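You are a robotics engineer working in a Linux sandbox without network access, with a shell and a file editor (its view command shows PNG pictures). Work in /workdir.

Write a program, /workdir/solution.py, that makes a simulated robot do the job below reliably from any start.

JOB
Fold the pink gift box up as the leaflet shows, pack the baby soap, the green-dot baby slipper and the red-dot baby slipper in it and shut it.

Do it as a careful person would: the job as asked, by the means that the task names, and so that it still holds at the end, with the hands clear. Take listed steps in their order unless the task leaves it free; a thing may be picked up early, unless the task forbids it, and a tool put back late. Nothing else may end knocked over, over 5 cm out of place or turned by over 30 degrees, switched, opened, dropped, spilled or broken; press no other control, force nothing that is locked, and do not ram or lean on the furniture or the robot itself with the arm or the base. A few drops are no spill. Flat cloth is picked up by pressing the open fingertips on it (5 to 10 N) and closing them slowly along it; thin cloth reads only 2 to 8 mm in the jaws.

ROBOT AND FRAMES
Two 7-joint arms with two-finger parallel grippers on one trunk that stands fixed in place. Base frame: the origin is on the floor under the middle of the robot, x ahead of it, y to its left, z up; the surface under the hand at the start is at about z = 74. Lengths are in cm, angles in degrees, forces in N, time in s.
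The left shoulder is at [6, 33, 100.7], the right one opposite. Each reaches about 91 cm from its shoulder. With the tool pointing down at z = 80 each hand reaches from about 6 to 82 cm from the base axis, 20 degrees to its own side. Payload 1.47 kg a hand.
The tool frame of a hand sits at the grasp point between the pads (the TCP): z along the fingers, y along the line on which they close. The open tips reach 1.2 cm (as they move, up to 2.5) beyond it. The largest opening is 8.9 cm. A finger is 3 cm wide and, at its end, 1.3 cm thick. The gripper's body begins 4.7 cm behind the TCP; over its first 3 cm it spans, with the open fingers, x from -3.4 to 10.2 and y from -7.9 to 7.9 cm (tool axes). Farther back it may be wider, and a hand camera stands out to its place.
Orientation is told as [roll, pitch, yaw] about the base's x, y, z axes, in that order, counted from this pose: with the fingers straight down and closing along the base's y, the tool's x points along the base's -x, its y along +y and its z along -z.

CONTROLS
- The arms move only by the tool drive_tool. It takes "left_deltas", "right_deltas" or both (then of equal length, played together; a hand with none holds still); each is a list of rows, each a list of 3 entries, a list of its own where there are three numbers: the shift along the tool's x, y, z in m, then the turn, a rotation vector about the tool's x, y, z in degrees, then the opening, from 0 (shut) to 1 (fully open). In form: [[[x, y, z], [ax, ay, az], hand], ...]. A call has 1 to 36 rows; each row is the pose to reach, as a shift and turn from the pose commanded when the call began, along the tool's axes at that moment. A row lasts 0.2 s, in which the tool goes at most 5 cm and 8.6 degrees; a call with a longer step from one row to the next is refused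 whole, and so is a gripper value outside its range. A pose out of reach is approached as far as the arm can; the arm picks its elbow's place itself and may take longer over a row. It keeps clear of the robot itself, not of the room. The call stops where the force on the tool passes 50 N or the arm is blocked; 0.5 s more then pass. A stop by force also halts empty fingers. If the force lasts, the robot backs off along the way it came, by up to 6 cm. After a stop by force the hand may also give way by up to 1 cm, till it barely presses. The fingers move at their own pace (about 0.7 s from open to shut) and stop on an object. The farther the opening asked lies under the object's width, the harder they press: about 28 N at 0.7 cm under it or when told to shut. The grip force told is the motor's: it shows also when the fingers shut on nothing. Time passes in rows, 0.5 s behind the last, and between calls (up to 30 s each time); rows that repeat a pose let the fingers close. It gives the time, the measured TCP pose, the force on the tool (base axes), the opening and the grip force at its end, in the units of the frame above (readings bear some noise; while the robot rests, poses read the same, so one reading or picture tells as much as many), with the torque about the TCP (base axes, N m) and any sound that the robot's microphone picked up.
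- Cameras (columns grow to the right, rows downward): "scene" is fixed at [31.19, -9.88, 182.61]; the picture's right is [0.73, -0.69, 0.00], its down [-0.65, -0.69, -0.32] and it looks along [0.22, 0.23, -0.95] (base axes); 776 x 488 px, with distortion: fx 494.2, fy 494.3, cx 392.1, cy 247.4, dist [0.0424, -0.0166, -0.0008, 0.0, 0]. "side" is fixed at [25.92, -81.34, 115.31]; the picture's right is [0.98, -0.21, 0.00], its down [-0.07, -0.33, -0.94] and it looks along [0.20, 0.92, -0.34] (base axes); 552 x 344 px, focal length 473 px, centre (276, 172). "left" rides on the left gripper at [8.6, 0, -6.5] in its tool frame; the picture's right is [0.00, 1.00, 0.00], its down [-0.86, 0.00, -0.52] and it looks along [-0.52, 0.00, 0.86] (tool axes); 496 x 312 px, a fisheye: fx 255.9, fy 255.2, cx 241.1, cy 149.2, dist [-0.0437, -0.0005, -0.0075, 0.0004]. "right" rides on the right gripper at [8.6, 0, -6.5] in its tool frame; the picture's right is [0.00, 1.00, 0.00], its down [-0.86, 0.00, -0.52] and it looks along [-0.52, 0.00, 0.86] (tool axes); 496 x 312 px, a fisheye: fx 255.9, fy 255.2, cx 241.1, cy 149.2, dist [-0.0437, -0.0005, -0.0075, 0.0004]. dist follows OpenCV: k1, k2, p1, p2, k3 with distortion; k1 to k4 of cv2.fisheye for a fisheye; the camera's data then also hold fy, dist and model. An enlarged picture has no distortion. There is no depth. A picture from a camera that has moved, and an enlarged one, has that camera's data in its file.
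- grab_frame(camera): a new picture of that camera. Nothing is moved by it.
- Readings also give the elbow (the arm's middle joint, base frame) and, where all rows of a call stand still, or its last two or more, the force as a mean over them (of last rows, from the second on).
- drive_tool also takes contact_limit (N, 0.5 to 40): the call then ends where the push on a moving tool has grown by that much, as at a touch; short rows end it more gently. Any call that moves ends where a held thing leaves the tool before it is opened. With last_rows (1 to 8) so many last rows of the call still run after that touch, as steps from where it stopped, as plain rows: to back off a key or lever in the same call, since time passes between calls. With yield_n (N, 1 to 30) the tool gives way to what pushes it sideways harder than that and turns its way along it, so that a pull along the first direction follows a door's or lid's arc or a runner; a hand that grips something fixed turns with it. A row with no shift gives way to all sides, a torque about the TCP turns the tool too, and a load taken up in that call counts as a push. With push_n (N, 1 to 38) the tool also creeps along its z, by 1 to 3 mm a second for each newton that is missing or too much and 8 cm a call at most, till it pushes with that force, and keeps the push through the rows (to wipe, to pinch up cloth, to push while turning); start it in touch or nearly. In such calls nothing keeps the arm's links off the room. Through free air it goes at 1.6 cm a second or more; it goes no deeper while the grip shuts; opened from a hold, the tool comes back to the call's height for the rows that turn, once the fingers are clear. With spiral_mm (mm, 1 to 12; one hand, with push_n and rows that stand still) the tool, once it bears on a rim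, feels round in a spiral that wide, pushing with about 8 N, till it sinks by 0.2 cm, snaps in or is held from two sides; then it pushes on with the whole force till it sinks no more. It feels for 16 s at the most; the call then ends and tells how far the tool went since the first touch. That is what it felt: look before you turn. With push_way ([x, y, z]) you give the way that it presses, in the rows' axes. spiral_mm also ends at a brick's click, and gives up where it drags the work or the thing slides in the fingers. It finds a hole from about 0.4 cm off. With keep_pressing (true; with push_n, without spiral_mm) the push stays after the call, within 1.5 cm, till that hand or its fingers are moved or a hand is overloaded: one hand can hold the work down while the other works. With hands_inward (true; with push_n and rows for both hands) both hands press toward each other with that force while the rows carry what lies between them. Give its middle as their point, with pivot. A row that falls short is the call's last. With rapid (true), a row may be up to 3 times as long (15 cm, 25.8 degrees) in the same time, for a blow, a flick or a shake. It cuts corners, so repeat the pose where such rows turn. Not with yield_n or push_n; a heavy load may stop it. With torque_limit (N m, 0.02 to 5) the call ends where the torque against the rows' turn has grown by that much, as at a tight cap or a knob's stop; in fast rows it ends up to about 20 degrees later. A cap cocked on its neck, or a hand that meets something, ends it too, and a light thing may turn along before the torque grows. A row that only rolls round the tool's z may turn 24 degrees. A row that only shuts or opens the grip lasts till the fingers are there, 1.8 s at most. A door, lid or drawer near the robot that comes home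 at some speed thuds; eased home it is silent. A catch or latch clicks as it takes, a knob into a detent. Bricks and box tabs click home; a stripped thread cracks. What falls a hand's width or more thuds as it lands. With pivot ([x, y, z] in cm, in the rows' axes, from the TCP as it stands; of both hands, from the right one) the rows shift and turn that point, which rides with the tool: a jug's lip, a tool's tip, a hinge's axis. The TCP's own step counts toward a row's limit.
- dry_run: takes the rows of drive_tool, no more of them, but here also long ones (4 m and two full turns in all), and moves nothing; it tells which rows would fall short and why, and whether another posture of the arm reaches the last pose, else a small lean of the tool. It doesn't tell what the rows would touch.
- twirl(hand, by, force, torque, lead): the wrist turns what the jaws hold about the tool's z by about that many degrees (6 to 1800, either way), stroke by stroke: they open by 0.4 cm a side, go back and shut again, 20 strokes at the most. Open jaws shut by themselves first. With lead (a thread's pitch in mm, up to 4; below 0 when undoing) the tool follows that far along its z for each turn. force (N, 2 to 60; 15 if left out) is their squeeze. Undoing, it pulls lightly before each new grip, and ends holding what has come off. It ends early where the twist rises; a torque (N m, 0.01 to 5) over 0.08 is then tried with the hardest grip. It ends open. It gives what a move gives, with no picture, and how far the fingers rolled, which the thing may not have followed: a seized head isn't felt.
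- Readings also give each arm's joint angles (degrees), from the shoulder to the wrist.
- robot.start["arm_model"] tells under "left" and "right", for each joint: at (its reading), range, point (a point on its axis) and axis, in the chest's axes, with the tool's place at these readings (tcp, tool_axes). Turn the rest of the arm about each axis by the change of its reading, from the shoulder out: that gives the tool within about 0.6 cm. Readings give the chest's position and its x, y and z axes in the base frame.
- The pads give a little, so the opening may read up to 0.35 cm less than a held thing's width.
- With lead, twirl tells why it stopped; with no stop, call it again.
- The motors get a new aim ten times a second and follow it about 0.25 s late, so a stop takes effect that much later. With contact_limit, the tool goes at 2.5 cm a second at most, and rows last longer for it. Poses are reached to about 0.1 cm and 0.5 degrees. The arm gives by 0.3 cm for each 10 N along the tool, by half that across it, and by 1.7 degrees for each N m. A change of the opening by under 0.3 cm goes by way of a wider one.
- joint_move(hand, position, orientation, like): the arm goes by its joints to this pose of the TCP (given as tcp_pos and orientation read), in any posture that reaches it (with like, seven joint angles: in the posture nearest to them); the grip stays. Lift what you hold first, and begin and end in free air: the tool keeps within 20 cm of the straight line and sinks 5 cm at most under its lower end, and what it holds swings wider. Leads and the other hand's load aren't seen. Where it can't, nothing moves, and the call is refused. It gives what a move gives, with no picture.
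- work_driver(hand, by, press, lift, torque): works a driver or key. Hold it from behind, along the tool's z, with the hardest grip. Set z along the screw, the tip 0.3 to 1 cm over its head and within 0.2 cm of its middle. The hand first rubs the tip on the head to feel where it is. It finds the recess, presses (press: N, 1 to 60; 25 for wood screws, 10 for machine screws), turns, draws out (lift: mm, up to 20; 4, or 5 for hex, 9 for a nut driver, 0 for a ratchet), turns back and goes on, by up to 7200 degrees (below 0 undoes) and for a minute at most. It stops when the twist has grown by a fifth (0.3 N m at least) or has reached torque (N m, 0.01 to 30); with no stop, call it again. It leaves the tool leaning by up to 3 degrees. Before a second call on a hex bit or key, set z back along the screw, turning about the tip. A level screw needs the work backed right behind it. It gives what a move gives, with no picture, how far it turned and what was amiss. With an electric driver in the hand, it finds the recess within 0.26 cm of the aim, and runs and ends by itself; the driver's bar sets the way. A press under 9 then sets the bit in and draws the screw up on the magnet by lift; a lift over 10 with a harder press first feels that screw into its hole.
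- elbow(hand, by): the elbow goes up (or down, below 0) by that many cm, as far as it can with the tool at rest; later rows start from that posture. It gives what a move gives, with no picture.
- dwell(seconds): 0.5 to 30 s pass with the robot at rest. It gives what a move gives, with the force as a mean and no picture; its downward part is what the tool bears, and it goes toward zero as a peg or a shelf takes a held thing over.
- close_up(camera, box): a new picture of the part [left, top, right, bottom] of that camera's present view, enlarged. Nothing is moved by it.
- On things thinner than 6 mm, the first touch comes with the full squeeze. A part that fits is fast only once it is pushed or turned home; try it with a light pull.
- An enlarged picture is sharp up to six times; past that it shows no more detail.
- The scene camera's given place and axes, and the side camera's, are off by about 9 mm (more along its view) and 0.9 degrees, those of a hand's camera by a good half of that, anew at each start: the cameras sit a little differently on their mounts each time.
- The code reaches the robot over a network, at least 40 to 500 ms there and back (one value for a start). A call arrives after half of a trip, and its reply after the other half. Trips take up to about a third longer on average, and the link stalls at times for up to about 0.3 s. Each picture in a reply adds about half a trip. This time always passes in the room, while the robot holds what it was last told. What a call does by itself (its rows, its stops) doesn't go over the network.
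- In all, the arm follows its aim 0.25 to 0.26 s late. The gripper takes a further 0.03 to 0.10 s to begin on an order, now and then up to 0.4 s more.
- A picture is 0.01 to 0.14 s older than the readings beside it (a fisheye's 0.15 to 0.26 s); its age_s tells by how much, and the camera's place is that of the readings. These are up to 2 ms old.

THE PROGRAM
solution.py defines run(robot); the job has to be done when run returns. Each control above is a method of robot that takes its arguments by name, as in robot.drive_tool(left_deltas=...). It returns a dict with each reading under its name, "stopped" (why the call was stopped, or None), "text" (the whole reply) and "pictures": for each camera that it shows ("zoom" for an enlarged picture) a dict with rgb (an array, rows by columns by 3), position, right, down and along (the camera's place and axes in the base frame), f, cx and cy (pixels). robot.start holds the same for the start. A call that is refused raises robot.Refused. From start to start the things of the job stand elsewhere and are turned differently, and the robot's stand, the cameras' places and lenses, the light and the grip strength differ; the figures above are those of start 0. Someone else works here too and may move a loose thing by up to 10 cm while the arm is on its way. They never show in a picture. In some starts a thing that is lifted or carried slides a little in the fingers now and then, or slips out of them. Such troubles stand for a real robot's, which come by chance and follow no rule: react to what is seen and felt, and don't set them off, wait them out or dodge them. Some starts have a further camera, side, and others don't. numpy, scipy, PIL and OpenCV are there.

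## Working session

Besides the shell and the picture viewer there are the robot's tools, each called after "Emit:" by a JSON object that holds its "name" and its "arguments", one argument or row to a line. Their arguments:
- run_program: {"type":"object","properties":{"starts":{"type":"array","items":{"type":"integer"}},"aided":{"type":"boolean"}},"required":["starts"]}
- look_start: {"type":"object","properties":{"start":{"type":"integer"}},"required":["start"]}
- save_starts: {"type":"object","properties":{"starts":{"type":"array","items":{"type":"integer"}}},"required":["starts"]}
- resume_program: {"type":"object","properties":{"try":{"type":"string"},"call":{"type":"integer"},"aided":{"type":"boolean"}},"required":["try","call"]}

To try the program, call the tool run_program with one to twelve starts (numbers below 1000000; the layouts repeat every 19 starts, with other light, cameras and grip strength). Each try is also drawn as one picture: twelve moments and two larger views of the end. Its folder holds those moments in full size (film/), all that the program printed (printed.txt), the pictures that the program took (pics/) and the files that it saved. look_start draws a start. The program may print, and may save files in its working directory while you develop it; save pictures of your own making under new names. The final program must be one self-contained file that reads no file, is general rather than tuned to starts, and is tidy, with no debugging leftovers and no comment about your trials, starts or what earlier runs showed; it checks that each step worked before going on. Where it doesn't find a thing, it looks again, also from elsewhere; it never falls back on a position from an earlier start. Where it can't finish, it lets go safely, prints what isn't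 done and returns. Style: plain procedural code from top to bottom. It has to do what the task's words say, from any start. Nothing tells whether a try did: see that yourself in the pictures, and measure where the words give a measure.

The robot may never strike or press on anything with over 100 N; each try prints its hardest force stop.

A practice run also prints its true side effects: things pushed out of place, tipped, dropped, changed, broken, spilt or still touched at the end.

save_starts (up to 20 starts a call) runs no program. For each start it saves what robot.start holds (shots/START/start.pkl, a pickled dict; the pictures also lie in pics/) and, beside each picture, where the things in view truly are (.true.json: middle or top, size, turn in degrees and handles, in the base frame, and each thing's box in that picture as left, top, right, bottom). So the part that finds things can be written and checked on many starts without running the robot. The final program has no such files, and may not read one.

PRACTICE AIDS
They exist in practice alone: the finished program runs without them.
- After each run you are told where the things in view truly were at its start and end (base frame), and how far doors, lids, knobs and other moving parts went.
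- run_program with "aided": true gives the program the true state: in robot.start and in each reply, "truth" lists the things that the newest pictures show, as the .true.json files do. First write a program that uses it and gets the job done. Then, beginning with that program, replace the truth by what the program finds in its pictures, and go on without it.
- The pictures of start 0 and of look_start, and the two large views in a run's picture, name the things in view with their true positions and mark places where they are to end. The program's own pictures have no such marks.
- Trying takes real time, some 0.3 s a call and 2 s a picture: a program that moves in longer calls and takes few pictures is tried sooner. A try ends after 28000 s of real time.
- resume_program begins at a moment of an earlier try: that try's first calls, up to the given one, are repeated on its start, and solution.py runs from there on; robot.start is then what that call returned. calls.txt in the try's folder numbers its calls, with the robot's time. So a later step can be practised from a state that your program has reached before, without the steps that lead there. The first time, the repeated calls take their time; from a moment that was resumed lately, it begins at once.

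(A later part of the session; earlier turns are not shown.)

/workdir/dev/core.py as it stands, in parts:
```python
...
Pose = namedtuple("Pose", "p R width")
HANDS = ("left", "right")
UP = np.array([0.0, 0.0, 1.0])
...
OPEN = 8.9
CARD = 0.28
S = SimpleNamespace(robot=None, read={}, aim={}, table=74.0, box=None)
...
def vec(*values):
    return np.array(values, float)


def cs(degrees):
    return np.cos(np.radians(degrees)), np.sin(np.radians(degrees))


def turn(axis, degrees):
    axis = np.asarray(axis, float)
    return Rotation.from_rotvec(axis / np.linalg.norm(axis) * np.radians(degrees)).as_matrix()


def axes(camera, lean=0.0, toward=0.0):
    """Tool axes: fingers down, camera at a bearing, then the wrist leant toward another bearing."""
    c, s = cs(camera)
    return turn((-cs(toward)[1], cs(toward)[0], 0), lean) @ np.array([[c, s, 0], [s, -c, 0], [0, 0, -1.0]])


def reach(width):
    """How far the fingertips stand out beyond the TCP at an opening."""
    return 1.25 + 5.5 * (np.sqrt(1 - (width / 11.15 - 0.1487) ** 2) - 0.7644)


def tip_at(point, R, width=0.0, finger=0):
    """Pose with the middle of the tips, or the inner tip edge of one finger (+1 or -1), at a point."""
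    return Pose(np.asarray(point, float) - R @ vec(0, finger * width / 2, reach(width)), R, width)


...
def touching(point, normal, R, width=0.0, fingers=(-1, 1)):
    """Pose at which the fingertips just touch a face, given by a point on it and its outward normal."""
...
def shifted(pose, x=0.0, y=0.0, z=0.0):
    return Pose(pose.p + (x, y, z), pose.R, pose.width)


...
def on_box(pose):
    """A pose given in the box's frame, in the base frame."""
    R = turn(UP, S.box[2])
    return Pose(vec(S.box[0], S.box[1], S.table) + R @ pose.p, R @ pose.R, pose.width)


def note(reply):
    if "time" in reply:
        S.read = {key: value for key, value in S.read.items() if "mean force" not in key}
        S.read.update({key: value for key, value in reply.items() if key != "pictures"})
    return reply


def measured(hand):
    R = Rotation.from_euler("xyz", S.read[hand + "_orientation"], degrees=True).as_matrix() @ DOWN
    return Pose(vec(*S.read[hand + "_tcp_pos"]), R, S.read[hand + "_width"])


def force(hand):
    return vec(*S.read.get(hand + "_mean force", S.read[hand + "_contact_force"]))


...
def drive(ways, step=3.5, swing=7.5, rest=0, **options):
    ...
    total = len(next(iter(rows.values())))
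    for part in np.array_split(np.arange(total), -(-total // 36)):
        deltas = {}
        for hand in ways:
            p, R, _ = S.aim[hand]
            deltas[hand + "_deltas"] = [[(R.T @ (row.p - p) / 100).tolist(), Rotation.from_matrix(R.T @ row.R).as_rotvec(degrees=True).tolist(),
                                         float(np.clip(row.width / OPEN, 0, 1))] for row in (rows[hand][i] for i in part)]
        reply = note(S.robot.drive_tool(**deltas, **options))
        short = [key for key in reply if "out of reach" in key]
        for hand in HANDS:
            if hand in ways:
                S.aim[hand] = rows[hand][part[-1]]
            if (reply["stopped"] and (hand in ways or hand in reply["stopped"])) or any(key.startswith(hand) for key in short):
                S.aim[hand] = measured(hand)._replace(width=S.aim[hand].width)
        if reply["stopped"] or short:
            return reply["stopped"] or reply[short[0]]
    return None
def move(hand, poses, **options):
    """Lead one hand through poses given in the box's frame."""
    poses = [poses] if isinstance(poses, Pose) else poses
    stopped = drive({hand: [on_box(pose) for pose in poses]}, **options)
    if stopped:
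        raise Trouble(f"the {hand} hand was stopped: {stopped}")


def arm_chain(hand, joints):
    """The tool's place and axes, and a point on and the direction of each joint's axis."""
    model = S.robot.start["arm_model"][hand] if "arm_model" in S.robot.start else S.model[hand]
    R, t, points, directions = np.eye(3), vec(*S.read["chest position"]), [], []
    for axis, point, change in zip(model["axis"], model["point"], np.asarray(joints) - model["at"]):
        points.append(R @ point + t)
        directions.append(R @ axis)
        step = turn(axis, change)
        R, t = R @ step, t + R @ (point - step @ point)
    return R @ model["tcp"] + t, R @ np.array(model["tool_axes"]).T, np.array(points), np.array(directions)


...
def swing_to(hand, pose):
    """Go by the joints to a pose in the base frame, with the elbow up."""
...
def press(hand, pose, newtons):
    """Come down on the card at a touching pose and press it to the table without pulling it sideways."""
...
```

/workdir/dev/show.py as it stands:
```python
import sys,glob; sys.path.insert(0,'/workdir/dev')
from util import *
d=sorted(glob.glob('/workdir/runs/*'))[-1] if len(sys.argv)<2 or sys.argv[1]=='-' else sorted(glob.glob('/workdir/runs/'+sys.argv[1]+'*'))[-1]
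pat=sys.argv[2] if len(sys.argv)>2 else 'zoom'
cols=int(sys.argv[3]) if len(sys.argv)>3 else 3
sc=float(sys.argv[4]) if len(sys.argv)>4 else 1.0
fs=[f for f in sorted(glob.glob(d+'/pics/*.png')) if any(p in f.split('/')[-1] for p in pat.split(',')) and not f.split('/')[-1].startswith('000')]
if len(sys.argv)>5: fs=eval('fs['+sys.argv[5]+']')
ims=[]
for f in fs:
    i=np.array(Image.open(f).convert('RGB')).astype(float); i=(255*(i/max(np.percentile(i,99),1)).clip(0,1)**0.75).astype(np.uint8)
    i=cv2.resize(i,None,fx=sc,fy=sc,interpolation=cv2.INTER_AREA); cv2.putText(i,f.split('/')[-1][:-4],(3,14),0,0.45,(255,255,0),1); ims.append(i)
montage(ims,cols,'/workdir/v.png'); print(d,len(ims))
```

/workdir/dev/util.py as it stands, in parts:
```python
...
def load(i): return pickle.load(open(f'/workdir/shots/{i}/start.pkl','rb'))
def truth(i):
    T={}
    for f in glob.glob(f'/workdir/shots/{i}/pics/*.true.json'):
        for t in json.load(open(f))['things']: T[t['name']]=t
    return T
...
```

View /workdir/shots/10/pics/000_scene.png

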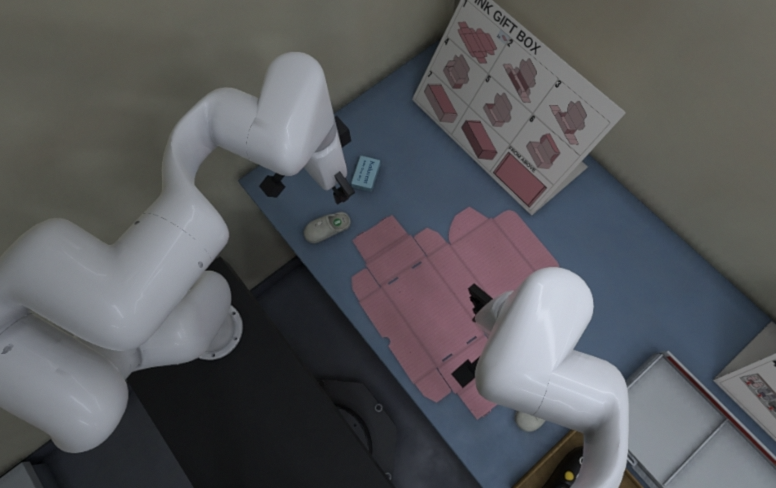

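```bash
cd /workdir; python3 - <<'E'
import sys; sys.path.insert(0,'dev')
from util import *
T=truth(10)
for k,v in T.items(): print(k,{a:b for a,b in v.items() if a not in('name','box')})
E
tail -30 runs/025_start10/printed.txt
```

```text
pink gift box {'centre': [45.3, 6.1, 74.1], 'size': [21.6, 12.3, 0.3], 'yaw': -95.0, 'tilt': 0, 'foot_top_z': [74.0, 74.3]}
baby soap {'centre': [54.7, 40.9, 75.2], 'size': [7.8, 5.0, 2.4], 'yaw': -145.0, 'tilt': 0, 'foot_top_z': [74.0, 76.4]}
pink gift box inside {'top': [45.7, 6.1, 74.3], 'size': [17.2, 9.6], 'yaw': -95.0}
green-dot baby slipper {'centre': [39.3, 36.2, 75.6], 'size': [5.2, 11.3, 3.2], 'yaw': -107.0, 'tilt': 0, 'foot_top_z': [74.0, 77.2]}
red-dot baby slipper {'centre': [48.8, -22.9, 75.6], 'size': [5.2, 11.3, 3.2], 'yaw': -85.0, 'tilt': 0, 'foot_top_z': [74.0, 77.2]}
pink gift box left inner wall {'centre': [47.1, 26.7, 74.1], 'handles': [[47.3, 28.9, 74.1]], 'moves': 'turns', 'axis': [1.0, -0.09, 0.0], 'pivot': [46.9, 23.7, 74.1], 'now': 0.0, 'shut_open': [90.0, 0.0]}
pink gift box right outer wall {'centre': [44.1, -7.7, 74.1], 'moves': 'turns', 'axis': [-1.0, 0.09, 0.0], 'pivot': [44.3, -4.7, 74.1], 'now': 0.0, 'shut_open': [90.0, 0.0]}
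pink gift box right wall top {'centre': [43.7, -11.1, 74.1], 'moves': 'turns', 'axis': [-1.0, 0.09, 0.0], 'pivot': [43.8, -10.7, 74.1], 'now': 0.0, 'shut_open': [90.0, 0.0]}
pink gift box left wall top {'centre': [46.8, 23.3, 74.1], 'moves': 'turns', 'axis': [1.0, -0.09, 0.0], 'pivot': [46.8, 23.0, 74.1], 'now': 0.0, 'shut_open': [90.0, 0.0]}
pink gift box right inner wall {'centre': [43.5, -14.4, 74.1], 'handles': [[43.3, -16.6, 74.1]], 'moves': 'turns', 'axis': [-1.0, 0.09, 0.0], 'pivot': [43.7, -11.4, 74.1], 'now': 0.0, 'shut_open': [90.0, 0.0]}
pink gift box right back ear {'centre': [53.1, -7.9, 74.1], 'handles': [[52.6, -10.0, 74.1]], 'moves': 'turns', 'axis': [-1.0, 0.09, 0.0], 'pivot': [53.6, -5.1, 74.1], 'now': 0.0, 'shut_open': [90.0, 0.0]}
pink gift box left front ear {'centre': [37.4, 20.1, 74.1], 'handles': [[38.0, 22.3, 74.1]], 'moves': 'turns', 'axis': [1.0, -0.09, 0.0], 'pivot': [37.0, 17.4, 74.1], 'now': -0.0, 'shut_open': [90.0, 0.0]}
pink gift box left outer wall {'centre': [46.5, 20.0, 74.1], 'moves': 'turns', 'axis': [1.0, -0.09, 0.0], 'pivot': [46.3, 16.9, 74.1], 'now': 0.0, 'shut_open': [90.0, 0.0]}
pink gift box right front ear {'centre': [35.1, -6.2, 74.1], 'handles': [[35.3, -8.5, 74.1]], 'moves': 'turns', 'axis': [-1.0, 0.09, 0.0], 'pivot': [35.1, -3.5, 74.1], 'now': -0.0, 'shut_open': [90.0, 0.0]}
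pink gift box back wall {'centre': [54.5, 5.3, 74.1], 'moves': 'turns', 'axis': [-0.09, -1.0, 0.0], 'pivot': [51.4, 5.6, 74.1], 'now': -0.0, 'shut_open': [90.0, 0.0]}
pink gift box right lid wing {'centre': [62.5, -7.4, 74.1], 'handles': [[63.6, -9.7, 74.1]], 'moves': 'turns', 'axis': [-1.0, 0.09, 0.0], 'pivot': [62.4, -5.1, 74.1], 'now': 0.0, 'shut_open': [90.0, 0.0]}
  press left [-0.1 -2.1 24.8] d [-0.31  0.19 -1.32] moved [ 0.08 -0.13  0.03]
pre 29.1 [  4.01 -12.08   0.02] [  1.2 -10.8   3.4] [ 0.6 -0.3 24.3] 0.0 overlap 0.26 [4.59 2.3  1.37]
up 32.3 [  4.04 -11.93   1.05] [-0.7 -6.6 -2.5] [-0.1 -0.3 25.7] 9.8 overlap 0.26 [4.58 2.36 1.36]
wait 35.8 [  4.04 -11.92   1.05] [-0.6 -6.5 -2.2] [ 0.3 -0.  26. ] 9.8 overlap 0.26 [4.58 2.37 1.36]
wait 39.5 [  4.05 -11.91   1.05] [-0.5 -6.5 -2. ] [ 0.3  0.2 25.9] 9.8 overlap 0.26 [4.58 2.38 1.36]
off 42.3 [  3.98 -13.91   1.67] [ 0.  -0.1  0. ] [-0.2  0.4 26.1] 0.0 overlap -1.39 [4.58 2.38 1.36]
pre 48.6 [  3.95 -11.75   0.03] [  1.5 -14.    5.4] [ 0.4  3.  24.6] 0.0 overlap 0.25 [4.54 2.57 1.36]
up 51.8 [  4.06 -11.59   0.94] [ -1.  -12.4  -0.7] [ 1.3  4.1 23.5] 8.7 overlap 0.25 [4.54 2.67 1.37]
wait 55.4 [  4.07 -11.58   0.94] [ -0.6 -12.2  -0.8] [ 1.1  4.5 23.6] 8.7 overlap 0.25 [4.54 2.68 1.37]
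wait 58.9 [  4.08 -11.55   0.94] [ -0.4 -11.8  -1. ] [ 1.3  4.7 23.6] 8.7 overlap 0.25 [4.54 2.69 1.37]
off 61.8 [  4.   -13.96   1.8 ] [-0.3 -0.4  0.6] [ 0.7  5.4 23.7] 0.0 overlap -1.52 [4.54 2.7  1.37]
pre 68.0 [  3.94 -11.64   0.02] [  0.7 -12.    4.9] [ 1.   4.7 23.4] -0.0 overlap 0.26 [4.54 2.69 1.37]
  t=73.4 right p=[39.07  2.64 78.51] err=[-1.99  0.18 -1.04] ang=1.4 F=[ 0.8 -0.6  0.1] w=8.84 stop=stopped in row 20 (left hand): the force on the tool passed its limit at 50 N (the readings are from after the stop); the commanded pose is now the measured one
up 73.4 [  4.03 -10.33   3.19] [0.5 0.8 0.1] [-0.1  0.8  1.1] 8.7 overlap -1.99 [4.49 2.82 1.45]
off 76.4 [  4.01 -11.46   6.12] [-0.3 -0.5 -0.3] [-0.3 -0.5  0.3] 8.7 overlap -4.93 [4.52 2.8  1.44]
```

```bash
cd /workdir; python3 - <<'E'
import sys; sys.path.insert(0,'dev')
from util import *
s=load(10); m=s['arm_model']
open('dev/model.py','w').write("S.model = "+repr({h:{k:np.asarray(v).tolist() for k,v in m[h].items()} for h in ('left','right')})+"\n")
print({i:truth(i)['pink gift box']['foot_top_z'][0] for i in range(19) if 'pink gift box' in truth(i)})
print(s.keys())
E
cat > dev/aid.py <<'E'


# ---------------- development helpers
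np.set_printoptions(precision=2, suppress=True, linewidth=200)
S.truth = {}
S.pics = {}
_note = note
def note(reply):
    for t in (reply.get("truth") or []):
        S.truth[t["name"].replace("pink gift box ", "")] = t
    for k, v in reply.items():
        if "out of reach" in k or "sound" in k or "heard" in k: print("  !!", k, v)
    for k, v in (reply.get("pictures") or {}).items(): S.pics[k] = v
    return _note(reply)
def begin(robot):
    S.robot = robot
    note(robot.start)
    for hand in HANDS: S.aim[hand] = measured(hand)
    for hand in HANDS: S.aim[hand] = S.aim[hand]._replace(width=0.0 if S.aim[hand].width < 0.3 else OPEN if S.aim[hand].width > 8.7 else S.aim[hand].width)
def true_box():
    b = S.truth["pink gift box"]; S.box = (b["centre"][0], b["centre"][1], b["yaw"])
def _project(pic, P):
    P=np.asarray(P,float)-np.asarray(pic['position'],float)
    x=P@np.asarray(pic['right']); y=P@np.asarray(pic['down']); z=P@np.asarray(pic['along'])
    return np.array([pic['f']*x/z+pic['cx'],pic['f']*y/z+pic['cy']])
def tlook(cam="scene", P=(0, 0, 4), half=17):
    if cam not in S.pics: note(S.robot.grab_frame(camera=cam))
    pic = S.pics[cam]; P = on_box(Pose(vec(*P), np.eye(3), 0)).p if S.box else vec(45, 0, 76)
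    c = _project(pic, P); h = half*pic["f"]/np.linalg.norm(P-pic["position"]); H,W = pic["rgb"].shape[:2]
    note(S.robot.close_up(camera=cam, box=[int(max(0,c[0]-h*1.5)),int(max(0,c[1]-h)),int(min(W,c[0]+h*1.5)),int(min(H,c[1]+h))]))
SHORT = {"left ":"L","right ":"R"," wall":"","wall ":"","front ":"f","back ":"b","lid wing":"wing"," flap":""}
def allang():
    out = []
    for k, v in sorted(S.truth.items()):
        if "now" in v and abs(v["now"]) > 0.7:
            for a, b in SHORT.items(): k = k.replace(a, b)
            out.append(f"{k}={v['now']:.0f}")
    return " ".join(out)
def F(hand): return (turn(UP, S.box[2]).T @ force(hand)).round(1)
def tip(hand):
    m = measured(hand); return turn(UP, S.box[2]).T @ (m.p + m.R @ vec(0, 0, reach(m.width)) - vec(S.box[0], S.box[1], S.table))
def log(tag, *cams, P=(0, 0, 4), half=17):
    for cam in cams: tlook(cam, P, half)
    b = S.truth.get("pink gift box")
    s = f"{tag:8s} t={S.read['time']:.0f} L{tip('left').round(1)}{F('left')} R{tip('right').round(1)}{F('right')}"
    if cams and b:
        d = turn(UP, S.box[2]).T @ (vec(*b["centre"]) - vec(S.box[0], S.box[1], S.table))
        s += f" box{d.round(1)} {b['yaw']-S.box[2]:.0f}/{b['tilt']} " + allang()
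    print(s.replace("[ ", "[").replace("  ", " ").replace("  ", " "))
E
cat > dev/fold.py <<'E'


WALL = 6.09
FLOOR_X, FLOOR_Y = 10.83, 6.15
EDGE = FLOOR_Y + WALL


def box_force(hand):
    return turn(UP, S.box[2]).T @ force(hand)


def on_arc(hinge, outward, radius, angle):
    """A point of a panel that is folded up by an angle, and the normal of its lower face."""
    c, s = cs(angle)
    outward = np.asarray(outward, float)
    return vec(*hinge, CARD / 2) + radius * (c * outward + s * UP), s * outward - c * UP


def prise(hand, hinge, outward, radius, R, finger, newtons, angle):
    """Lift the edge of a flat panel by the grip of a finger's pad that is pressed against it."""
    outward = np.asarray(outward, float)
    edge = vec(*hinge, -0.05) + radius * outward
    move(hand, [tip_at(edge + 0.7 * outward + 1.5 * UP, R, OPEN, finger)])
    move(hand, [tip_at(edge + 0.7 * outward, R, OPEN, finger)], step=0.5)
    depth = 0.3
    for _ in range(5):
        move(hand, tip_at(edge - depth * outward, R, OPEN, finger), step=0.25, rest=2)
        missing = newtons - box_force(hand) @ outward
        log(f"pre{depth:.2f}")
        if missing < 0.8:
            break
        depth += min(missing / 9, 0.6)
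    way = []
    for a in np.arange(0.45, angle * np.radians(radius), 0.45) / np.radians(radius):
        point = on_arc(hinge, outward, radius - depth * np.clip(1.5 - a / 25, 0.2, 1), a)[0]
        way.append(tip_at(point - (CARD / 2 + 0.05 + min(a / 40, 0.6)) * UP, R, OPEN, finger))
    move(hand, way)
E
cat > dev/e2.py <<'E'


def run(robot):
    begin(robot); true_box()
    hold = touching((-3, 10, CARD), UP, axes(90, 18, 90), OPEN)
    R = axes(0, 2.5, -90)
    swing_to("left", Pose(vec(45, 22, 100), on_box(hold).R, OPEN))
    swing_to("right", Pose(vec(40, -22, 100), turn(UP, S.box[2]) @ R, OPEN))
    move("left", shifted(hold, z=6))
    press("left", hold, 18)
    move("right", tip_at((7, -13, 8), R, OPEN, 1))
    log("ready", "side")
    prise("right", (7, FLOOR_Y), (0, -1, 0), 18.39, R, 1, 6, 45)
    log("up", "side")
    way = [tip_at(on_arc((7, FLOOR_Y), (0, -1, 0), 18.39 + (45 - a) / 15, a)[0] - 0.8 * UP, R, OPEN, 1) for a in range(40, 19, -5)]
    move("right", way)
    log("down", "side")
E
cat > dev/mk.sh <<'E'
#!/bin/sh
cd /workdir/dev; cat core.py fold.py $2 model.py aid.py $1 > ../solution.py; python3 -m py_compile ../solution.py && echo ok
E
chmod +x dev/mk.sh; dev/mk.sh e2.py
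```

```text
{0: 74.0, 1: 74.0, 2: 74.0, 3: 74.0, 4: 74.0, 5: 74.0, 6: 74.0, 7: 74.0, 8: 74.0, 9: 74.0, 10: 74.0, 11: 74.0, 12: 74.0, 13: 74.0, 14: 74.0, 15: 74.0, 16: 74.0, 17: 74.0, 18: 74.0}
dict_keys(['stopped', 'text', 'time', 'left_tcp_pos', 'left_orientation', 'left_contact_force', 'left_ft_torque', 'left_width', 'left_gripper_force', 'left_joint angles', 'left_elbow', 'right_tcp_pos', 'right_orientation', 'right_contact_force', 'right_ft_torque', 'right_width', 'right_gripper_force', 'right_joint angles', 'right_elbow', 'chest position', 'chest axes', 'pictures', 'arm_model'])
ok
```

Emit:
{"name": "run_program", "arguments": {
  "starts": [10],
  "aided": true
}}

```text
start 10: the program ran to its end; ended at 43 s after 17 calls; force stops 0; side effects: gift back is still touched; picture: runs/028_start10/film.png
truly, at the start (base frame, cm): pink gift box middle [45.3, 6.1, 74.1], turned -95.0 degrees; baby soap middle [54.7, 40.9, 75.2], turned -145.0 degrees; pink gift box inside top [45.7, 6.1, 74.3], turned -95.0 degrees; green-dot baby slipper middle [39.3, 36.2, 75.6], turned -107.0 degrees; red-dot baby slipper middle [48.8, -22.9, 75.6], turned -85.0 degrees; pink gift box left inner wall middle [47.1, 26.7, 74.1], turned to 0.0 degrees (shut 90.0, open 0.0); pink gift box right outer wall middle [44.1, -7.7, 74.1], turned to 0.0 degrees (shut 90.0, open 0.0); pink gift box right wall top middle [43.7, -11.1, 74.1], turned to 0.0 degrees (shut 90.0, open 0.0); pink gift box left wall top middle [46.8, 23.3, 74.1], turned to 0.0 degrees (shut 90.0, open 0.0); pink gift box right inner wall middle [43.5, -14.4, 74.1], turned to 0.0 degrees (shut 90.0, open 0.0); pink gift box right back ear middle [53.1, -7.9, 74.1], turned to 0.0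 degrees (shut 90.0, open 0.0); pink gift box left front ear middle [37.4, 20.1, 74.1], turned to -0.0 degrees (shut 90.0, open 0.0); pink gift box left outer wall middle [46.5, 20.0, 74.1], turned to 0.0 degrees (shut 90.0, open 0.0); pink gift box right front ear middle [35.1, -6.2, 74.1], turned to -0.0 degrees (shut 90.0, open 0.0); pink gift box back wall middle [54.5, 5.3, 74.1], turned to -0.0 degrees (shut 90.0, open 0.0); pink gift box right lid wing middle [62.5, -7.4, 74.1], turned to 0.0 degrees (shut 90.0, open 0.0)
truly, at the end (base frame, cm): pink gift box middle [45.4, 6.0, 74.2], turned -95.0 degrees; baby soap middle [54.7, 40.9, 75.2], turned -145.0 degrees; pink gift box inside top [45.8, 5.9, 74.3], turned -95.0 degrees; green-dot baby slipper middle [39.3, 36.2, 75.6], turned -107.0 degrees; red-dot baby slipper middle [48.8, -22.9, 75.6], turned -85.0 degrees; pink gift box back wall middle [54.6, 5.2, 74.1], turned to 0.0 degrees (shut 90.0, open 0.0); pink gift box lid middle [63.6, 4.5, 74.2], turned to 0.3 degrees (shut 90.0, open 0.0); pink gift box right front ear middle [35.3, -6.5, 74.2], turned to -0.1 degrees (shut 90.0, open 0.0); pink gift box front wall middle [36.3, 6.7, 74.2], turned to 0.2 degrees (shut 90.0, open 0.0); pink gift box left back ear middle [55.5, 18.5, 74.2], turned to 0.1 degrees (shut 90.0, open 0.0); pink gift box left lid wing middle [64.7, 16.5, 74.2], turned to 0.1 degrees (shut 90.0, open 0.0); pink gift box right outer wall middle [44.3, -7.9, 74.2], turned to 0.0 degrees (shut 90.0, open 0.0); pink gift box left outer wall middle [46.5, 19.8, 74.2], turned to 0.1 degrees (shut 90.0, open 0.0); pink gift box right wall top middle [44.1, -11.3, 74.2], turned to -0.0 degrees (shut 90.0, open 0.0); pink gift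 box right back ear middle [53.4, -7.9, 74.2], turned to 0.0 degrees (shut 90.0, open 0.0); pink gift box left wall top middle [46.8, 23.2, 74.2], turned to 0.0 degrees (shut 90.0, open 0.0)
truly, parts that move: pink gift box left inner wall turns from 90 (shut) to 0 (open) degrees: 0 at the start, 0 to 0 on the way, 0 at the end; pink gift box right outer wall turns from 90 (shut) to 0 (open) degrees: 0 at the start, 0 to 0 on the way, 0 at the end; pink gift box right wall top turns from 90 (shut) to 0 (open) degrees: 0 at the start, 0 to 0 on the way, -0 at the end; pink gift box left wall top turns from 90 (shut) to 0 (open) degrees: 0 at the start, 0 to 0 on the way, 0 at the end; pink gift box right inner wall turns from 90 (shut) to 0 (open) degrees: 0 at the start, 0 to 0 on the way, -0 at the end; pink gift box right back ear turns from 90 (shut) to 0 (open) degrees: 0 at the start, 0 to 0 on the way, 0 at the end; pink gift box left front ear turns from 90 (shut) to 0 (open) degrees: -0 at the start, -0 to -0 on the way, -0 at the end; pink gift box left outer wall turns from 90 (shut) to 0 (open) degrees: 0 at the start, 0 to 0.1 on the way, 0.1 at the end
ready t=24 L[-3.1 8.9 0.7][0. 3.1 12. ] R[7.1 -8.1 8. ][0.6 -1. 0.3] box[-0. 0.1 0.2] 0/0 
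pre0.30 t=30 L[-3.1 8.9 0.7][0.8 3.1 11.7] R[7. -7.7 0.2][1.4 -4.2 4.7]
pre0.50 t=32 L[-3.1 8.9 0.7][0.5 3.3 11.9] R[7.1 -7.7 0.2][0.2 -6.6 3.5]
up  t=40 L[-3.1 8.9 0.7][0.4 2. 12. ] R[7. -2.4 12.4][0.4 -0.3 -0.7] box[0.1 0.1 0.2] 0/0 
down  t=42 L[-3.1 8.8 0.7][0.4 3. 12.3] R[7. -8.3 6.4][0.3 0.2 -0.3] box[0.1 0.1 0.2] 0/0
```

```bash
cd /workdir; python3 dev/show.py - zoom 3 0.8; cat runs/028_start10/calls.txt | cut -c1-150; for r in 020 021 022 024; do echo == $r; cat runs/${r}_*/printed.txt | cut -c1-170 | head -40; done
```

```text
/workdir/runs/028_start10 3
1 4.0 s joint_move
2 10.5 s joint_move
3 13.7 s drive_tool
4 15.6 s drive_tool
5 17.3 s drive_tool
6 19.1 s drive_tool
7 20.8 s drive_tool
8 24.1 s drive_tool
9 24.6 s close_up
10 26.3 s drive_tool
11 28.0 s drive_tool
12 30.1 s drive_tool
13 31.6 s drive_tool
14 39.8 s drive_tool
15 40.2 s close_up
16 42.4 s drive_tool
17 42.8 s close_up
== 020
  t=15.7 left p=[47.49 11.73 75.88] err=[ 0.08 -0.21  0.51] ang=0.2 F=[-3.1  0.5  9.2] w=8.91 stop=None
  t=17.4 left p=[47.48 11.72 75.85] err=[ 0.28 -0.23  0.93] ang=0.7 F=[-3.4  1.1 18.3] w=8.91 stop=None
  t=19.3 left p=[47.45 11.77 75.8 ] err=[ 0.47 -0.32  1.04] ang=1.3 F=[-2.4 -0.3 36.3] w=8.91 stop=None
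  press left [ 0.2 -2.2 35. ] d [-0.43  0.15 -1.06] moved [ 0.04 -0.17 -0.02]
  t=21.8 right p=[31.96  9.85 76.54] err=[-0.42  0.21  0.17] ang=0.4 F=[-6.4 -1.2  3.9] w=0.0 stop=None
[ 0.9 -6.3  3.5] [ 0.1 -2.  35.1]
  t=25.2 right p=[32.68  9.57 78.71] err=[ 0.13 -0.05  0.09] ang=0.2 F=[-1.2  0.2  0. ] w=0.0 stop=None
[-0.1 -0.1  0.2] [ 0.5 -2.6 35.2]
 ([45.4, 6.1, 74.1], -95.0, 0)
  t=28.4 right p=[35.    9.46 79.95] err=[-0.11  0.06 -0.07] ang=0.2 F=[0.  0.8 0.2] w=0.0 stop=None
[ 0.2 -0.2  0. ] [ 0.5 -2.1 35.1]
 ([45.4, 6.1, 74.1], -95.0, 0)
== 021
  press left [ 0.3 -1.1 18.7] d [-0.49  0.09 -1.02] moved [-0.02 -0.16  0.02]
down [ -2.46 -13.41   0.35] [0.1 0.  1.4] [-0.  -1.2 18.4] front wall=0.0
pre [ -2.41 -12.47   0.36] [ 1.4 -5.6  4.5] [-0.5 -0.4 18.3] front wall=0.0
4 [ -2.45 -12.48   0.53] [ 3.5 -6.3  5.1] [-0.6  0.1 18. ] front wall=1.6
8 [ -2.45 -12.47   0.69] [ 0.9 -6.6  3.6] [-0.3  0.5 18. ] front wall=3.3
11 [ -2.48 -12.46   0.82] [ 0.4 -6.2  3.1] [-0.8  0.4 17.9] front wall=4.5
14 [ -2.53 -12.47   0.96] [ 2.4 -7.8  5.3] [-0.3  0.7 18.1] front wall=5.1
17 [ -2.54 -12.46   1.11] [ 0.3 -7.   2.4] [-0.4  0.7 17.9] front wall=6.1
20 [ -2.54 -12.44   1.22] [ 0.1 -7.1  2.6] [-0.4  0.4 17.7] front wall=6.8
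== 022
  press left [-0.8 -3.  22.9] d [-0.41  0.2  -1.2 ] moved [-0.06 -0.13  0.03]
down [  3.89 -13.18   0.03] [ 1.  -0.3  2.6] [-0.6 -2.5 23.2] front wall=0.0 8.89
pre [  3.98 -12.08  -0.01] [ 2.1 -8.9  6.7] [-0.3 -1.1 22.6] front wall=-0.0 8.94
5 [  3.99 -11.96   0.26] [ 0.6 -7.2 -0.2] [-0.1 -0.5 21.9] front wall=2.4 8.86
10 [  3.98 -11.89   0.79] [ 0.5 -7.2 -1. ] [-0.4 -0.4 21.8] front wall=7.1 8.93
15 [  3.99 -11.83   1.16] [-0.6 -7.  -2.2] [ 1.   1.4 21.1] front wall=10.3 8.93
20 [  4.03 -11.64   1.55] [-0.5 -7.6 -2.5] [ 1.8  2.6 20.7] front wall=13.5 8.93
26 [  4.13 -10.93   2.29] [ 0.1 -0.1 -0.2] [ 1.2  2.4 20.4] front wall=0.0 8.9
32 [  4.01 -10.74   2.92] [-0.   0.2 -0.1] [ 1.1  2.7 20.9] front wall=0.0 8.9
== 024
  press left [ 1.6  0.5 18.2] d [-0.42  0.24 -0.97] moved [-0.03 -0.14  0.04]
up [ 4.1  -9.52  4.19] [ 0.6 -1.3 -0.2] [ 2.4  3.6 17.8] front wall=0.0 8.89
off [  3.97 -12.2    5.18] [-0.7  0.5 -0.2] [ 1.9  3.6 17.6] front wall=0.0 8.89
```

View /workdir/v.png

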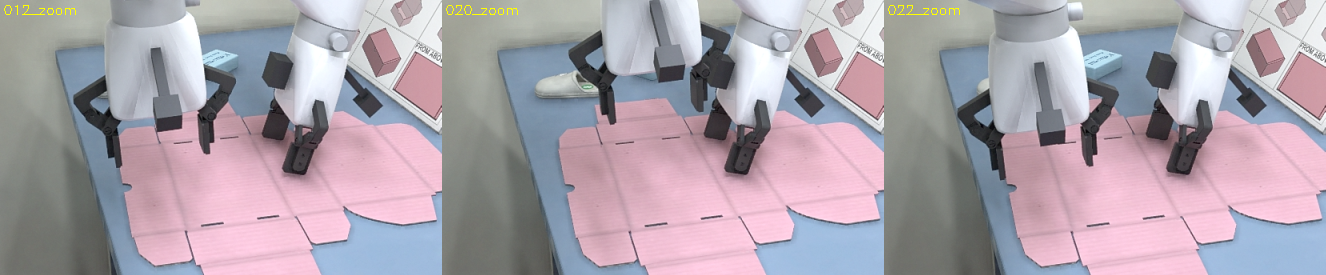

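```bash
cd /workdir; cat > dev/e3.py <<'E'


def run(robot):
    begin(robot); S.box=(45.3,6.1,-95.0)
    R = axes(0, 2.5, -90)
    hinge=(7,FLOOR_Y); outward=vec(0,-1,0); radius=18.39; finger=1; hand='right'
    edge = vec(*hinge, 0.03) + radius * outward
    for depth in (0.5,0.9):
        move(hand, [tip_at(edge + 0.7 * outward + 1.5 * UP, R, OPEN, finger)])
        move(hand, [tip_at(edge + 0.7 * outward, R, OPEN, finger)], step=0.5, rest=2)
        log('down')
        move(hand, tip_at(edge - depth * outward, R, OPEN, finger), step=0.25, rest=2)
        log('pre')
        for a in (1,2.5,5,8,12,17):
            point = on_arc(hinge, outward, radius - depth, a)[0]
            move(hand, tip_at(point - (CARD / 2 -0.03) * UP, R, OPEN, finger), step=0.3, rest=2)
            log(f'a{a}','side',P=(7,-12,2),half=6)
        move(hand, [tip_at(edge + 0.7 * outward + 5 * UP, R, OPEN, finger)])
E
dev/mk.sh e3.py
```

```text
ok
```

Emit:
{"name": "resume_program", "arguments": {
  "try": "028_start10",
  "call": 8,
  "aided": true
}}

```text
start 10: the program ran to its end; ended at 71 s after 33 calls; force stops 0; side effects: gift back is still touched; picture: runs/029_start10/film.png
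truly, at the start (base frame, cm): pink gift box middle [45.3, 6.1, 74.1], turned -95.0 degrees; baby soap middle [54.7, 40.9, 75.2], turned -145.0 degrees; pink gift box inside top [45.7, 6.1, 74.3], turned -95.0 degrees; green-dot baby slipper middle [39.3, 36.2, 75.6], turned -107.0 degrees; red-dot baby slipper middle [48.8, -22.9, 75.6], turned -85.0 degrees; pink gift box left inner wall middle [47.1, 26.7, 74.1], turned to 0.0 degrees (shut 90.0, open 0.0); pink gift box right outer wall middle [44.1, -7.7, 74.1], turned to 0.0 degrees (shut 90.0, open 0.0); pink gift box right wall top middle [43.7, -11.1, 74.1], turned to 0.0 degrees (shut 90.0, open 0.0); pink gift box left wall top middle [46.8, 23.3, 74.1], turned to 0.0 degrees (shut 90.0, open 0.0); pink gift box right inner wall middle [43.5, -14.4, 74.1], turned to 0.0 degrees (shut 90.0, open 0.0); pink gift box right back ear middle [53.1, -7.9, 74.1], turned to 0.0 degrees (shut 90.0, open 0.0); pink gift box left front ear middle [37.4, 20.1, 74.1], turned to -0.0 degrees (shut 90.0, open 0.0); pink gift box left outer wall middle [46.5, 20.0, 74.1], turned to 0.0 degrees (shut 90.0, open 0.0); pink gift box right front ear middle [35.1, -6.2, 74.1], turned to -0.0 degrees (shut 90.0, open 0.0); pink gift box back wall middle [54.5, 5.3, 74.1], turned to -0.0 degrees (shut 90.0, open 0.0); pink gift box right lid wing middle [62.5, -7.4, 74.1], turned to 0.0 degrees (shut 90.0, open 0.0)
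truly, at the end (base frame, cm): pink gift box middle [45.4, 6.1, 74.2], turned -95.0 degrees; baby soap middle [54.7, 40.9, 75.2], turned -145.0 degrees; pink gift box inside top [45.8, 6.0, 74.3], turned -95.0 degrees; green-dot baby slipper middle [39.3, 36.2, 75.6], turned -107.0 degrees; red-dot baby slipper middle [48.8, -22.9, 75.6], turned -85.0 degrees; pink gift box back wall middle [54.5, 5.3, 74.1], turned to -0.0 degrees (shut 90.0, open 0.0); pink gift box right front ear middle [35.2, -6.3, 74.2], turned to -0.0 degrees (shut 90.0, open 0.0); pink gift box front wall middle [36.2, 6.9, 74.2], turned to -0.0 degrees (shut 90.0, open 0.0); pink gift box lid middle [63.5, 4.4, 74.1], turned to 0.0 degrees (shut 90.0, open 0.0); pink gift box left back ear middle [55.6, 18.4, 74.2], turned to 0.1 degrees (shut 90.0, open 0.0); pink gift box left lid wing middle [64.7, 16.4, 74.2], turned to 0.1 degrees (shut 90.0, open 0.0); pink gift box right outer wall middle [44.1, -7.8, 74.2], turned to 0.0 degrees (shut 90.0, open 0.0); pink gift box left outer wall middle [46.6, 19.9, 74.2], turned to 0.0 degrees (shut 90.0, open 0.0); pink gift box right wall top middle [43.8, -11.1, 74.2], turned to -0.0 degrees (shut 90.0, open 0.0); pink gift box right back ear middle [53.2, -7.9, 74.2], turned to 0.0 degrees (shut 90.0, open 0.0); pink gift box left wall top middle [46.9, 23.3, 74.2], turned to -0.0 degrees (shut 90.0, open 0.0)
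truly, parts that move: pink gift box left inner wall turns from 90 (shut) to 0 (open) degrees: 0 at the start, 0 to 0 on the way, 0 at the end; pink gift box right outer wall turns from 90 (shut) to 0 (open) degrees: 0 at the start, 0 to 0 on the way, 0 at the end; pink gift box right wall top turns from 90 (shut) to 0 (open) degrees: 0 at the start, 0 to 0 on the way, -0 at the end; pink gift box left wall top turns from 90 (shut) to 0 (open) degrees: 0 at the start, 0 to 0 on the way, -0 at the end; pink gift box right inner wall turns from 90 (shut) to 0 (open) degrees: 0 at the start, 0 to 0 on the way, -0 at the end; pink gift box right back ear turns from 90 (shut) to 0 (open) degrees: 0 at the start, 0 to 0 on the way, 0 at the end; pink gift box left front ear turns from 90 (shut) to 0 (open) degrees: -0 at the start, -0 to -0 on the way, -0 at the end; pink gift box left outer wall turns from 90 (shut) to 0 (open) degrees: 0 at the start, 0 to 0 on the way, 0 at the end
down  t=28 L[-3.1 8.8 0.7][0.5 3. 12.2] R[6.9 -9.1 0.4][-0.1 0.1 -0. ]
pre  t=30 L[-3.1 8.8 0.7][-0. 2.7 12.1] R[7. -7.9 0.3][0. -0.3 0.1]
a1  t=32 L[-3.1 8.8 0.7][0.5 3. 11.9] R[6.9 -7.8 0.8][0. 0.4 0. ] box[-0. 0.1 0.2] 0/0 
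a2.5  t=35 L[-3.1 8.8 0.7][0.7 2.8 12.3] R[6.9 -7.8 1.2][-0.2 0.4 0. ] box[-0. 0.1 0.2] 0/0 
a5  t=37 L[-3.1 8.8 0.7][0.6 2.8 12. ] R[6.9 -7.6 2. ][0.1 -0. -0.1] box[-0. 0.1 0.2] 0/0 
a8  t=40 L[-3.1 8.8 0.7][0.3 2.8 12.1] R[7. -7.6 2.9][0.4 -0. 0. ] box[-0. 0.1 0.2] 0/0 
a12  t=43 L[-3.1 8.8 0.7][0.4 2.3 11.9] R[6.9 -7.4 4.2][0.2 -0.5 -0. ] box[-0. 0.1 0.2] 0/0 
a17  t=46 L[-3.1 8.8 0.7][0.4 2.1 12.1] R[6.9 -7. 5.7][0.1 0.1 0. ] box[-0. 0.1 0.2] 0/0 
down  t=51 L[-3.1 8.8 0.7][0.4 2.7 12. ] R[7.1 -8.9 0.5][-0. 0.3 -0.1]
pre  t=54 L[-3.1 8.8 0.7][0.3 2.6 12.3] R[6.9 -7.4 0.5][-0.3 -1.3 2.4]
a1  t=56 L[-3.1 8.8 0.7][0.3 2.5 12.1] R[6.9 -7.3 0.7][0. -0.5 0.1] box[-0. 0.1 0.2] 0/0 
a2.5  t=58 L[-3.1 8.8 0.7][0.5 2.2 11.9] R[7. -7.4 1.2][0.2 -0.3 0.2] box[-0. 0.1 0.2] 0/0 
a5  t=60 L[-3.1 8.8 0.7][0.5 2.5 12.4] R[7. -7.3 2. ][-0.1 0.1 -0.2] box[-0. 0.1 0.2] 0/0 
a8  t=63 L[-3.1 8.8 0.7][0.5 2.2 12.4] R[7. -7.3 2.9][-0.1 0.1 -0.1] box[-0. 0.1 0.2] 0/0 
a12  t=66 L[-3.1 8.8 0.7][0.3 2.1 12.5] R[7. -7. 4.][0.1 0.2 0. ] box[-0. 0.1 0.2] 0/0 
a17  t=69 L[-3.1 8.8 0.7][0.2 2. 12.1] R[7. -6.5 5.5][-0. 0.1 -0. ] box[-0. 0.1 0.2] 0/0
```

```bash
cd /workdir; cat >> dev/aid.py <<'E'
import pickle
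class Spy:
    def __init__(self, robot, n):
        self._r = robot; self.start = robot.start; self.Refused = robot.Refused; self.n = n; self.states = {}
    def keep(self):
        self.states[self.n] = pickle.dumps({k: ({h: tuple(p) for h, p in v.items()} if k == "aim" else v) for k, v in vars(S).items() if k not in ("robot", "model", "pics") and not k.startswith("_")})
    def flush(self):
        self.keep(); pickle.dump(self.states, open("states.pkl", "wb"))
    def __getattr__(self, name):
        f = getattr(self._r, name)
        def g(**kw):
            self.keep(); self.n += 1
            return f(**kw)
        return g
def run(robot):
    spy = Spy(robot, RESUME[0] if RESUME else 0)
    begin(spy)
    if RESUME:
        st = pickle.loads(RESUME[1]); st["aim"] = {h: Pose(*p) for h, p in st["aim"].items()}
        vars(S).update(st); note(robot.start)
    try:
        main()
    except Trouble as e:
        print("TROUBLE", e); log("trouble", "scene", *(["side"] if HAS_SIDE else []))
    finally:
        spy.flush()
HAS_SIDE = True
E
cat > dev/mk.py <<'E'
#!/usr/bin/env python3
# mk.py exp.py [RUN CALL]
import sys, glob, pickle, py_compile, os
os.chdir('/workdir/dev')
parts=[p for p in ('core.py','see.py','fold.py','pack.py','place.py') if os.path.exists(p)]+['model.py','aid.py',sys.argv[1]]
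src=''.join(open(p).read() for p in parts)
res=None
if len(sys.argv)>2:
    d=sorted(glob.glob('/workdir/runs/'+sys.argv[2]+'*'))[-1]; st=pickle.load(open(d+'/states.pkl','rb')); n=int(sys.argv[3]); res=(n,st[n])
src+='\nRESUME = '+repr(res)+'\n'
open('/workdir/solution.py','w').write(src); py_compile.compile('/workdir/solution.py',doraise=True); print('ok')
E
chmod +x dev/mk.py; rm dev/mk.sh
python3 - <<'E'
s=open('/workdir/dev/aid.py').read()
s=s.replace('''s = f"{tag:8s} t={S.read['time']:.0f} L''','''s = f"#{S.robot.n} {tag} t={S.read['time']:.0f} L''')
s=s.replace("L{tip('left').round(1)}","L{tip('left').round(2)}").replace("R{tip('right').round(1)}","R{tip('right').round(2)}")
open('/workdir/dev/aid.py','w').write(s)
E
cat > dev/e2.py <<'E'


def main():
    true_box()
    hold = touching((-3, 10, CARD), UP, axes(90, 18, 90), OPEN)
    R = axes(0, 2.5, -90)
    swing_to("left", Pose(vec(45, 22, 100), on_box(hold).R, OPEN))
    swing_to("right", Pose(vec(40, -22, 100), turn(UP, S.box[2]) @ R, OPEN))
    move("left", shifted(hold, z=6))
    press("left", hold, 18)
    move("right", tip_at((7, -13, 8), R, OPEN, 1))
    log("ready")
    hinge=(7,FLOOR_Y); outward=vec(0,-1,0); radius=18.39; finger=1; hand='right'
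    edge = vec(*hinge, -0.05) + radius * outward
    for depth in (0.5,0.9):
        move(hand, [tip_at(edge + 0.7 * outward + 1.5 * UP, R, OPEN, finger)])
        move(hand, [tip_at(edge + 0.7 * outward, R, OPEN, finger)], step=0.5, rest=2)
        log('down')
        move(hand, tip_at(edge - depth * outward, R, OPEN, finger), step=0.25, rest=2)
        log('pre')
        for a in (1,2.5,5,8,12,17):
            point = on_arc(hinge, outward, radius - depth, a)[0]
            move(hand, tip_at(point - (CARD / 2 +0.05) * UP, R, OPEN, finger), step=0.3, rest=2)
            log(f'a{a}','side',P=(7,-12,2),half=6)
        move(hand, [tip_at(edge + 0.7 * outward + 5 * UP, R, OPEN, finger)])
E
dev/mk.py e2.py
```

```text
ok
```

Emit:
{"name": "run_program", "arguments": {
  "starts": [10],
  "aided": true
}}

```text
start 10: the program ran to its end; ended at 70 s after 40 calls; force stops 0; side effects: gift back is still touched; picture: runs/030_start10/film.png
truly, at the start (base frame, cm): pink gift box middle [45.3, 6.1, 74.1], turned -95.0 degrees; baby soap middle [54.7, 40.9, 75.2], turned -145.0 degrees; pink gift box inside top [45.7, 6.1, 74.3], turned -95.0 degrees; green-dot baby slipper middle [39.3, 36.2, 75.6], turned -107.0 degrees; red-dot baby slipper middle [48.8, -22.9, 75.6], turned -85.0 degrees; pink gift box left inner wall middle [47.1, 26.7, 74.1], turned to 0.0 degrees (shut 90.0, open 0.0); pink gift box right outer wall middle [44.1, -7.7, 74.1], turned to 0.0 degrees (shut 90.0, open 0.0); pink gift box right wall top middle [43.7, -11.1, 74.1], turned to 0.0 degrees (shut 90.0, open 0.0); pink gift box left wall top middle [46.8, 23.3, 74.1], turned to 0.0 degrees (shut 90.0, open 0.0); pink gift box right inner wall middle [43.5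, -14.4, 74.1], turned to 0.0 degrees (shut 90.0, open 0.0); pink gift box right back ear middle [53.1, -7.9, 74.1], turned to 0.0 degrees (shut 90.0, open 0.0); pink gift box left front ear middle [37.4, 20.1, 74.1], turned to -0.0 degrees (shut 90.0, open 0.0); pink gift box left outer wall middle [46.5, 20.0, 74.1], turned to 0.0 degrees (shut 90.0, open 0.0); pink gift box right front ear middle [35.1, -6.2, 74.1], turned to -0.0 degrees (shut 90.0, open 0.0); pink gift box back wall middle [54.5, 5.3, 74.1], turned to -0.0 degrees (shut 90.0, open 0.0); pink gift box right lid wing middle [62.5, -7.4, 74.1], turned to 0.0 degrees (shut 90.0, open 0.0)
truly, at the end (base frame, cm): pink gift box middle [45.6, 5.9, 74.2], turned -94.0 degrees; baby soap middle [54.7, 40.9, 75.2], turned -145.0 degrees; pink gift box inside top [46.0, 5.9, 74.3], turned -94.0 degrees; green-dot baby slipper middle [39.3, 36.2, 75.6], turned -107.0 degrees; red-dot baby slipper middle [48.8, -22.9, 75.6], turned -85.0 degrees; pink gift box back wall middle [54.8, 5.3, 74.1], turned to 0.0 degrees (shut 90.0, open 0.0); pink gift box right front ear middle [35.6, -6.7, 74.2], turned to -0.0 degrees (shut 90.0, open 0.0); pink gift box front wall middle [36.5, 6.5, 74.2], turned to 0.1 degrees (shut 90.0, open 0.0); pink gift box lid middle [63.8, 4.6, 74.2], turned to 0.2 degrees (shut 90.0, open 0.0); pink gift box left back ear middle [55.6, 18.5, 74.2], turned to 0.1 degrees (shut 90.0, open 0.0); pink gift box left lid wing middle [64.8, 16.5, 74.2], turned to 0.2 degrees (shut 90.0, open 0.0); pink gift box right outer wall middle [44.6, -8.0, 74.2], turned to 0.0 degrees (shut 90.0, open 0.0); pink gift box left outer wall middle [46.6, 19.8, 74.2], turned to 0.1 degrees (shut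 90.0, open 0.0); pink gift box right wall top middle [44.4, -11.4, 74.2], turned to -0.0 degrees (shut 90.0, open 0.0); pink gift box right back ear middle [53.7, -7.9, 74.2], turned to 0.0 degrees (shut 90.0, open 0.0); pink gift box left wall top middle [46.8, 23.1, 74.2], turned to -0.0 degrees (shut 90.0, open 0.0)
truly, parts that move: pink gift box left inner wall turns from 90 (shut) to 0 (open) degrees: 0 at the start, 0 to 0 on the way, 0 at the end; pink gift box right outer wall turns from 90 (shut) to 0 (open) degrees: 0 at the start, 0 to 0 on the way, 0 at the end; pink gift box right wall top turns from 90 (shut) to 0 (open) degrees: 0 at the start, 0 to 0 on the way, -0 at the end; pink gift box left wall top turns from 90 (shut) to 0 (open) degrees: 0 at the start, 0 to 0 on the way, -0 at the end; pink gift box right inner wall turns from 90 (shut) to 0 (open) degrees: 0 at the start, 0 to 0 on the way, -0 at the end; pink gift box right back ear turns from 90 (shut) to 0 (open) degrees: 0 at the start, 0 to 0 on the way, 0 at the end; pink gift box left front ear turns from 90 (shut) to 0 (open) degrees: -0 at the start, -0 to -0 on the way, -0 at the end; pink gift box left outer wall turns from 90 (shut) to 0 (open) degrees: 0 at the start, 0 to 0.1 on the way, 0.1 at the end
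#8 ready t=23 L[-3.02 8.88 0.69][-0.8 -0.5 15.3] R[7.07 -8.13 8.04][0.6 -1. 0.3]
#10 down t=27 L[-3.02 8.88 0.69][-0.3 -0.4 15.3] R[6.95 -8.57 0.17][0.4 0.3 1.8]
#11 pre t=30 L[-3.02 8.89 0.69][0.4 -0.4 14.9] R[6.93 -7.68 0.17][-1.1 -4.3 3.7]
#13 a1 t=32 L[-3.02 8.93 0.69][0.2 0.5 14.5] R[7.03 -7.59 0.29][-0.3 -3.8 -0.4] box[0.1 0.1 0.2] 0/0 
#15 a2.5 t=34 L[-3.03 8.91 0.71][0.6 0.5 14.6] R[7.04 -7.57 0.76][-0.2 -3.5 -0.4] box[0.1 0.2 0.3] 0/2 back=2
#17 a5 t=36 L[-3.04 8.92 0.71][0.6 0.4 14.6] R[7.06 -7.51 1.47][1.3 -4. -0.7] box[0.1 0.2 0.5] 0/4 back=4 front=1
#19 a8 t=39 L[-3.04 8.92 0.71][0.5 0.6 13.9] R[7.08 -7.41 2.41][0.1 -3.7 -0.1] box[0.1 0.2 0.8] 0/6 back=6 front=2
#21 a12 t=42 L[-3.04 8.93 0.71][0.4 0.7 14.6] R[7.08 -7.17 3.76][0.8 -4.1 -0.2] box[0.1 0.3 1.2] 0/10 back=10 front=3
#23 a17 t=45 L[-3.04 8.93 0.71][0.5 1.1 14.4] R[7.08 -6.81 5.17][0.4 -4.6 -0.2] box[0.1 0.4 1.7] 0/14 back=14 front=5
#26 down t=50 L[-3.05 8.93 0.7 ][0.3 0.7 14.6] R[7.13 -8.52 0.21][-0.1 0.3 0.8]
#27 pre t=53 L[-3.05 8.99 0.7 ][0.5 2.3 14. ] R[6.99 -7.46 0.17][0.3 -8.7 4.6]
#29 a1 t=55 L[-3.07 9.02 0.7 ][0.1 2.6 13.8] R[7.09 -7.36 0.16][0.7 -6.7 0.7] box[0.2 0.3 0.2] 1/0 
#31 a2.5 t=57 L[-3.08 9.03 0.7 ][0.4 2.5 13.5] R[7.14 -7.34 0.7 ][0.8 -6.2 -0.2] box[0.2 0.3 0.3] 1/2 back=2
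#33 a5 t=60 L[-3.08 9.03 0.7 ][0.2 2.9 13.3] R[7.15 -7.25 1.43][1.4 -5.2 -0.6] box[0.2 0.3 0.5] 1/4 back=4 front=1
#35 a8 t=62 L[-3.08 9.03 0.7 ][-0.2 2.6 13.7] R[7.13 -7.17 2.36][1.8 -4.3 -0.1] box[0.2 0.4 0.8] 1/6 back=6 front=2
#37 a12 t=65 L[-3.08 9.03 0.7 ][0.1 2.7 13.6] R[7.11 -6.99 3.5 ][2.5 -6.5 0.2] box[0.2 0.4 1.2] 1/9 back=9 front=3
#39 a17 t=68 L[-3.09 9.04 0.7 ][-0. 2.5 13.6] R[7.13 -6.61 4.96][1.9 -6.9 0.2] box[0.2 0.5 1.6] 1/14 back=13 front=5
```

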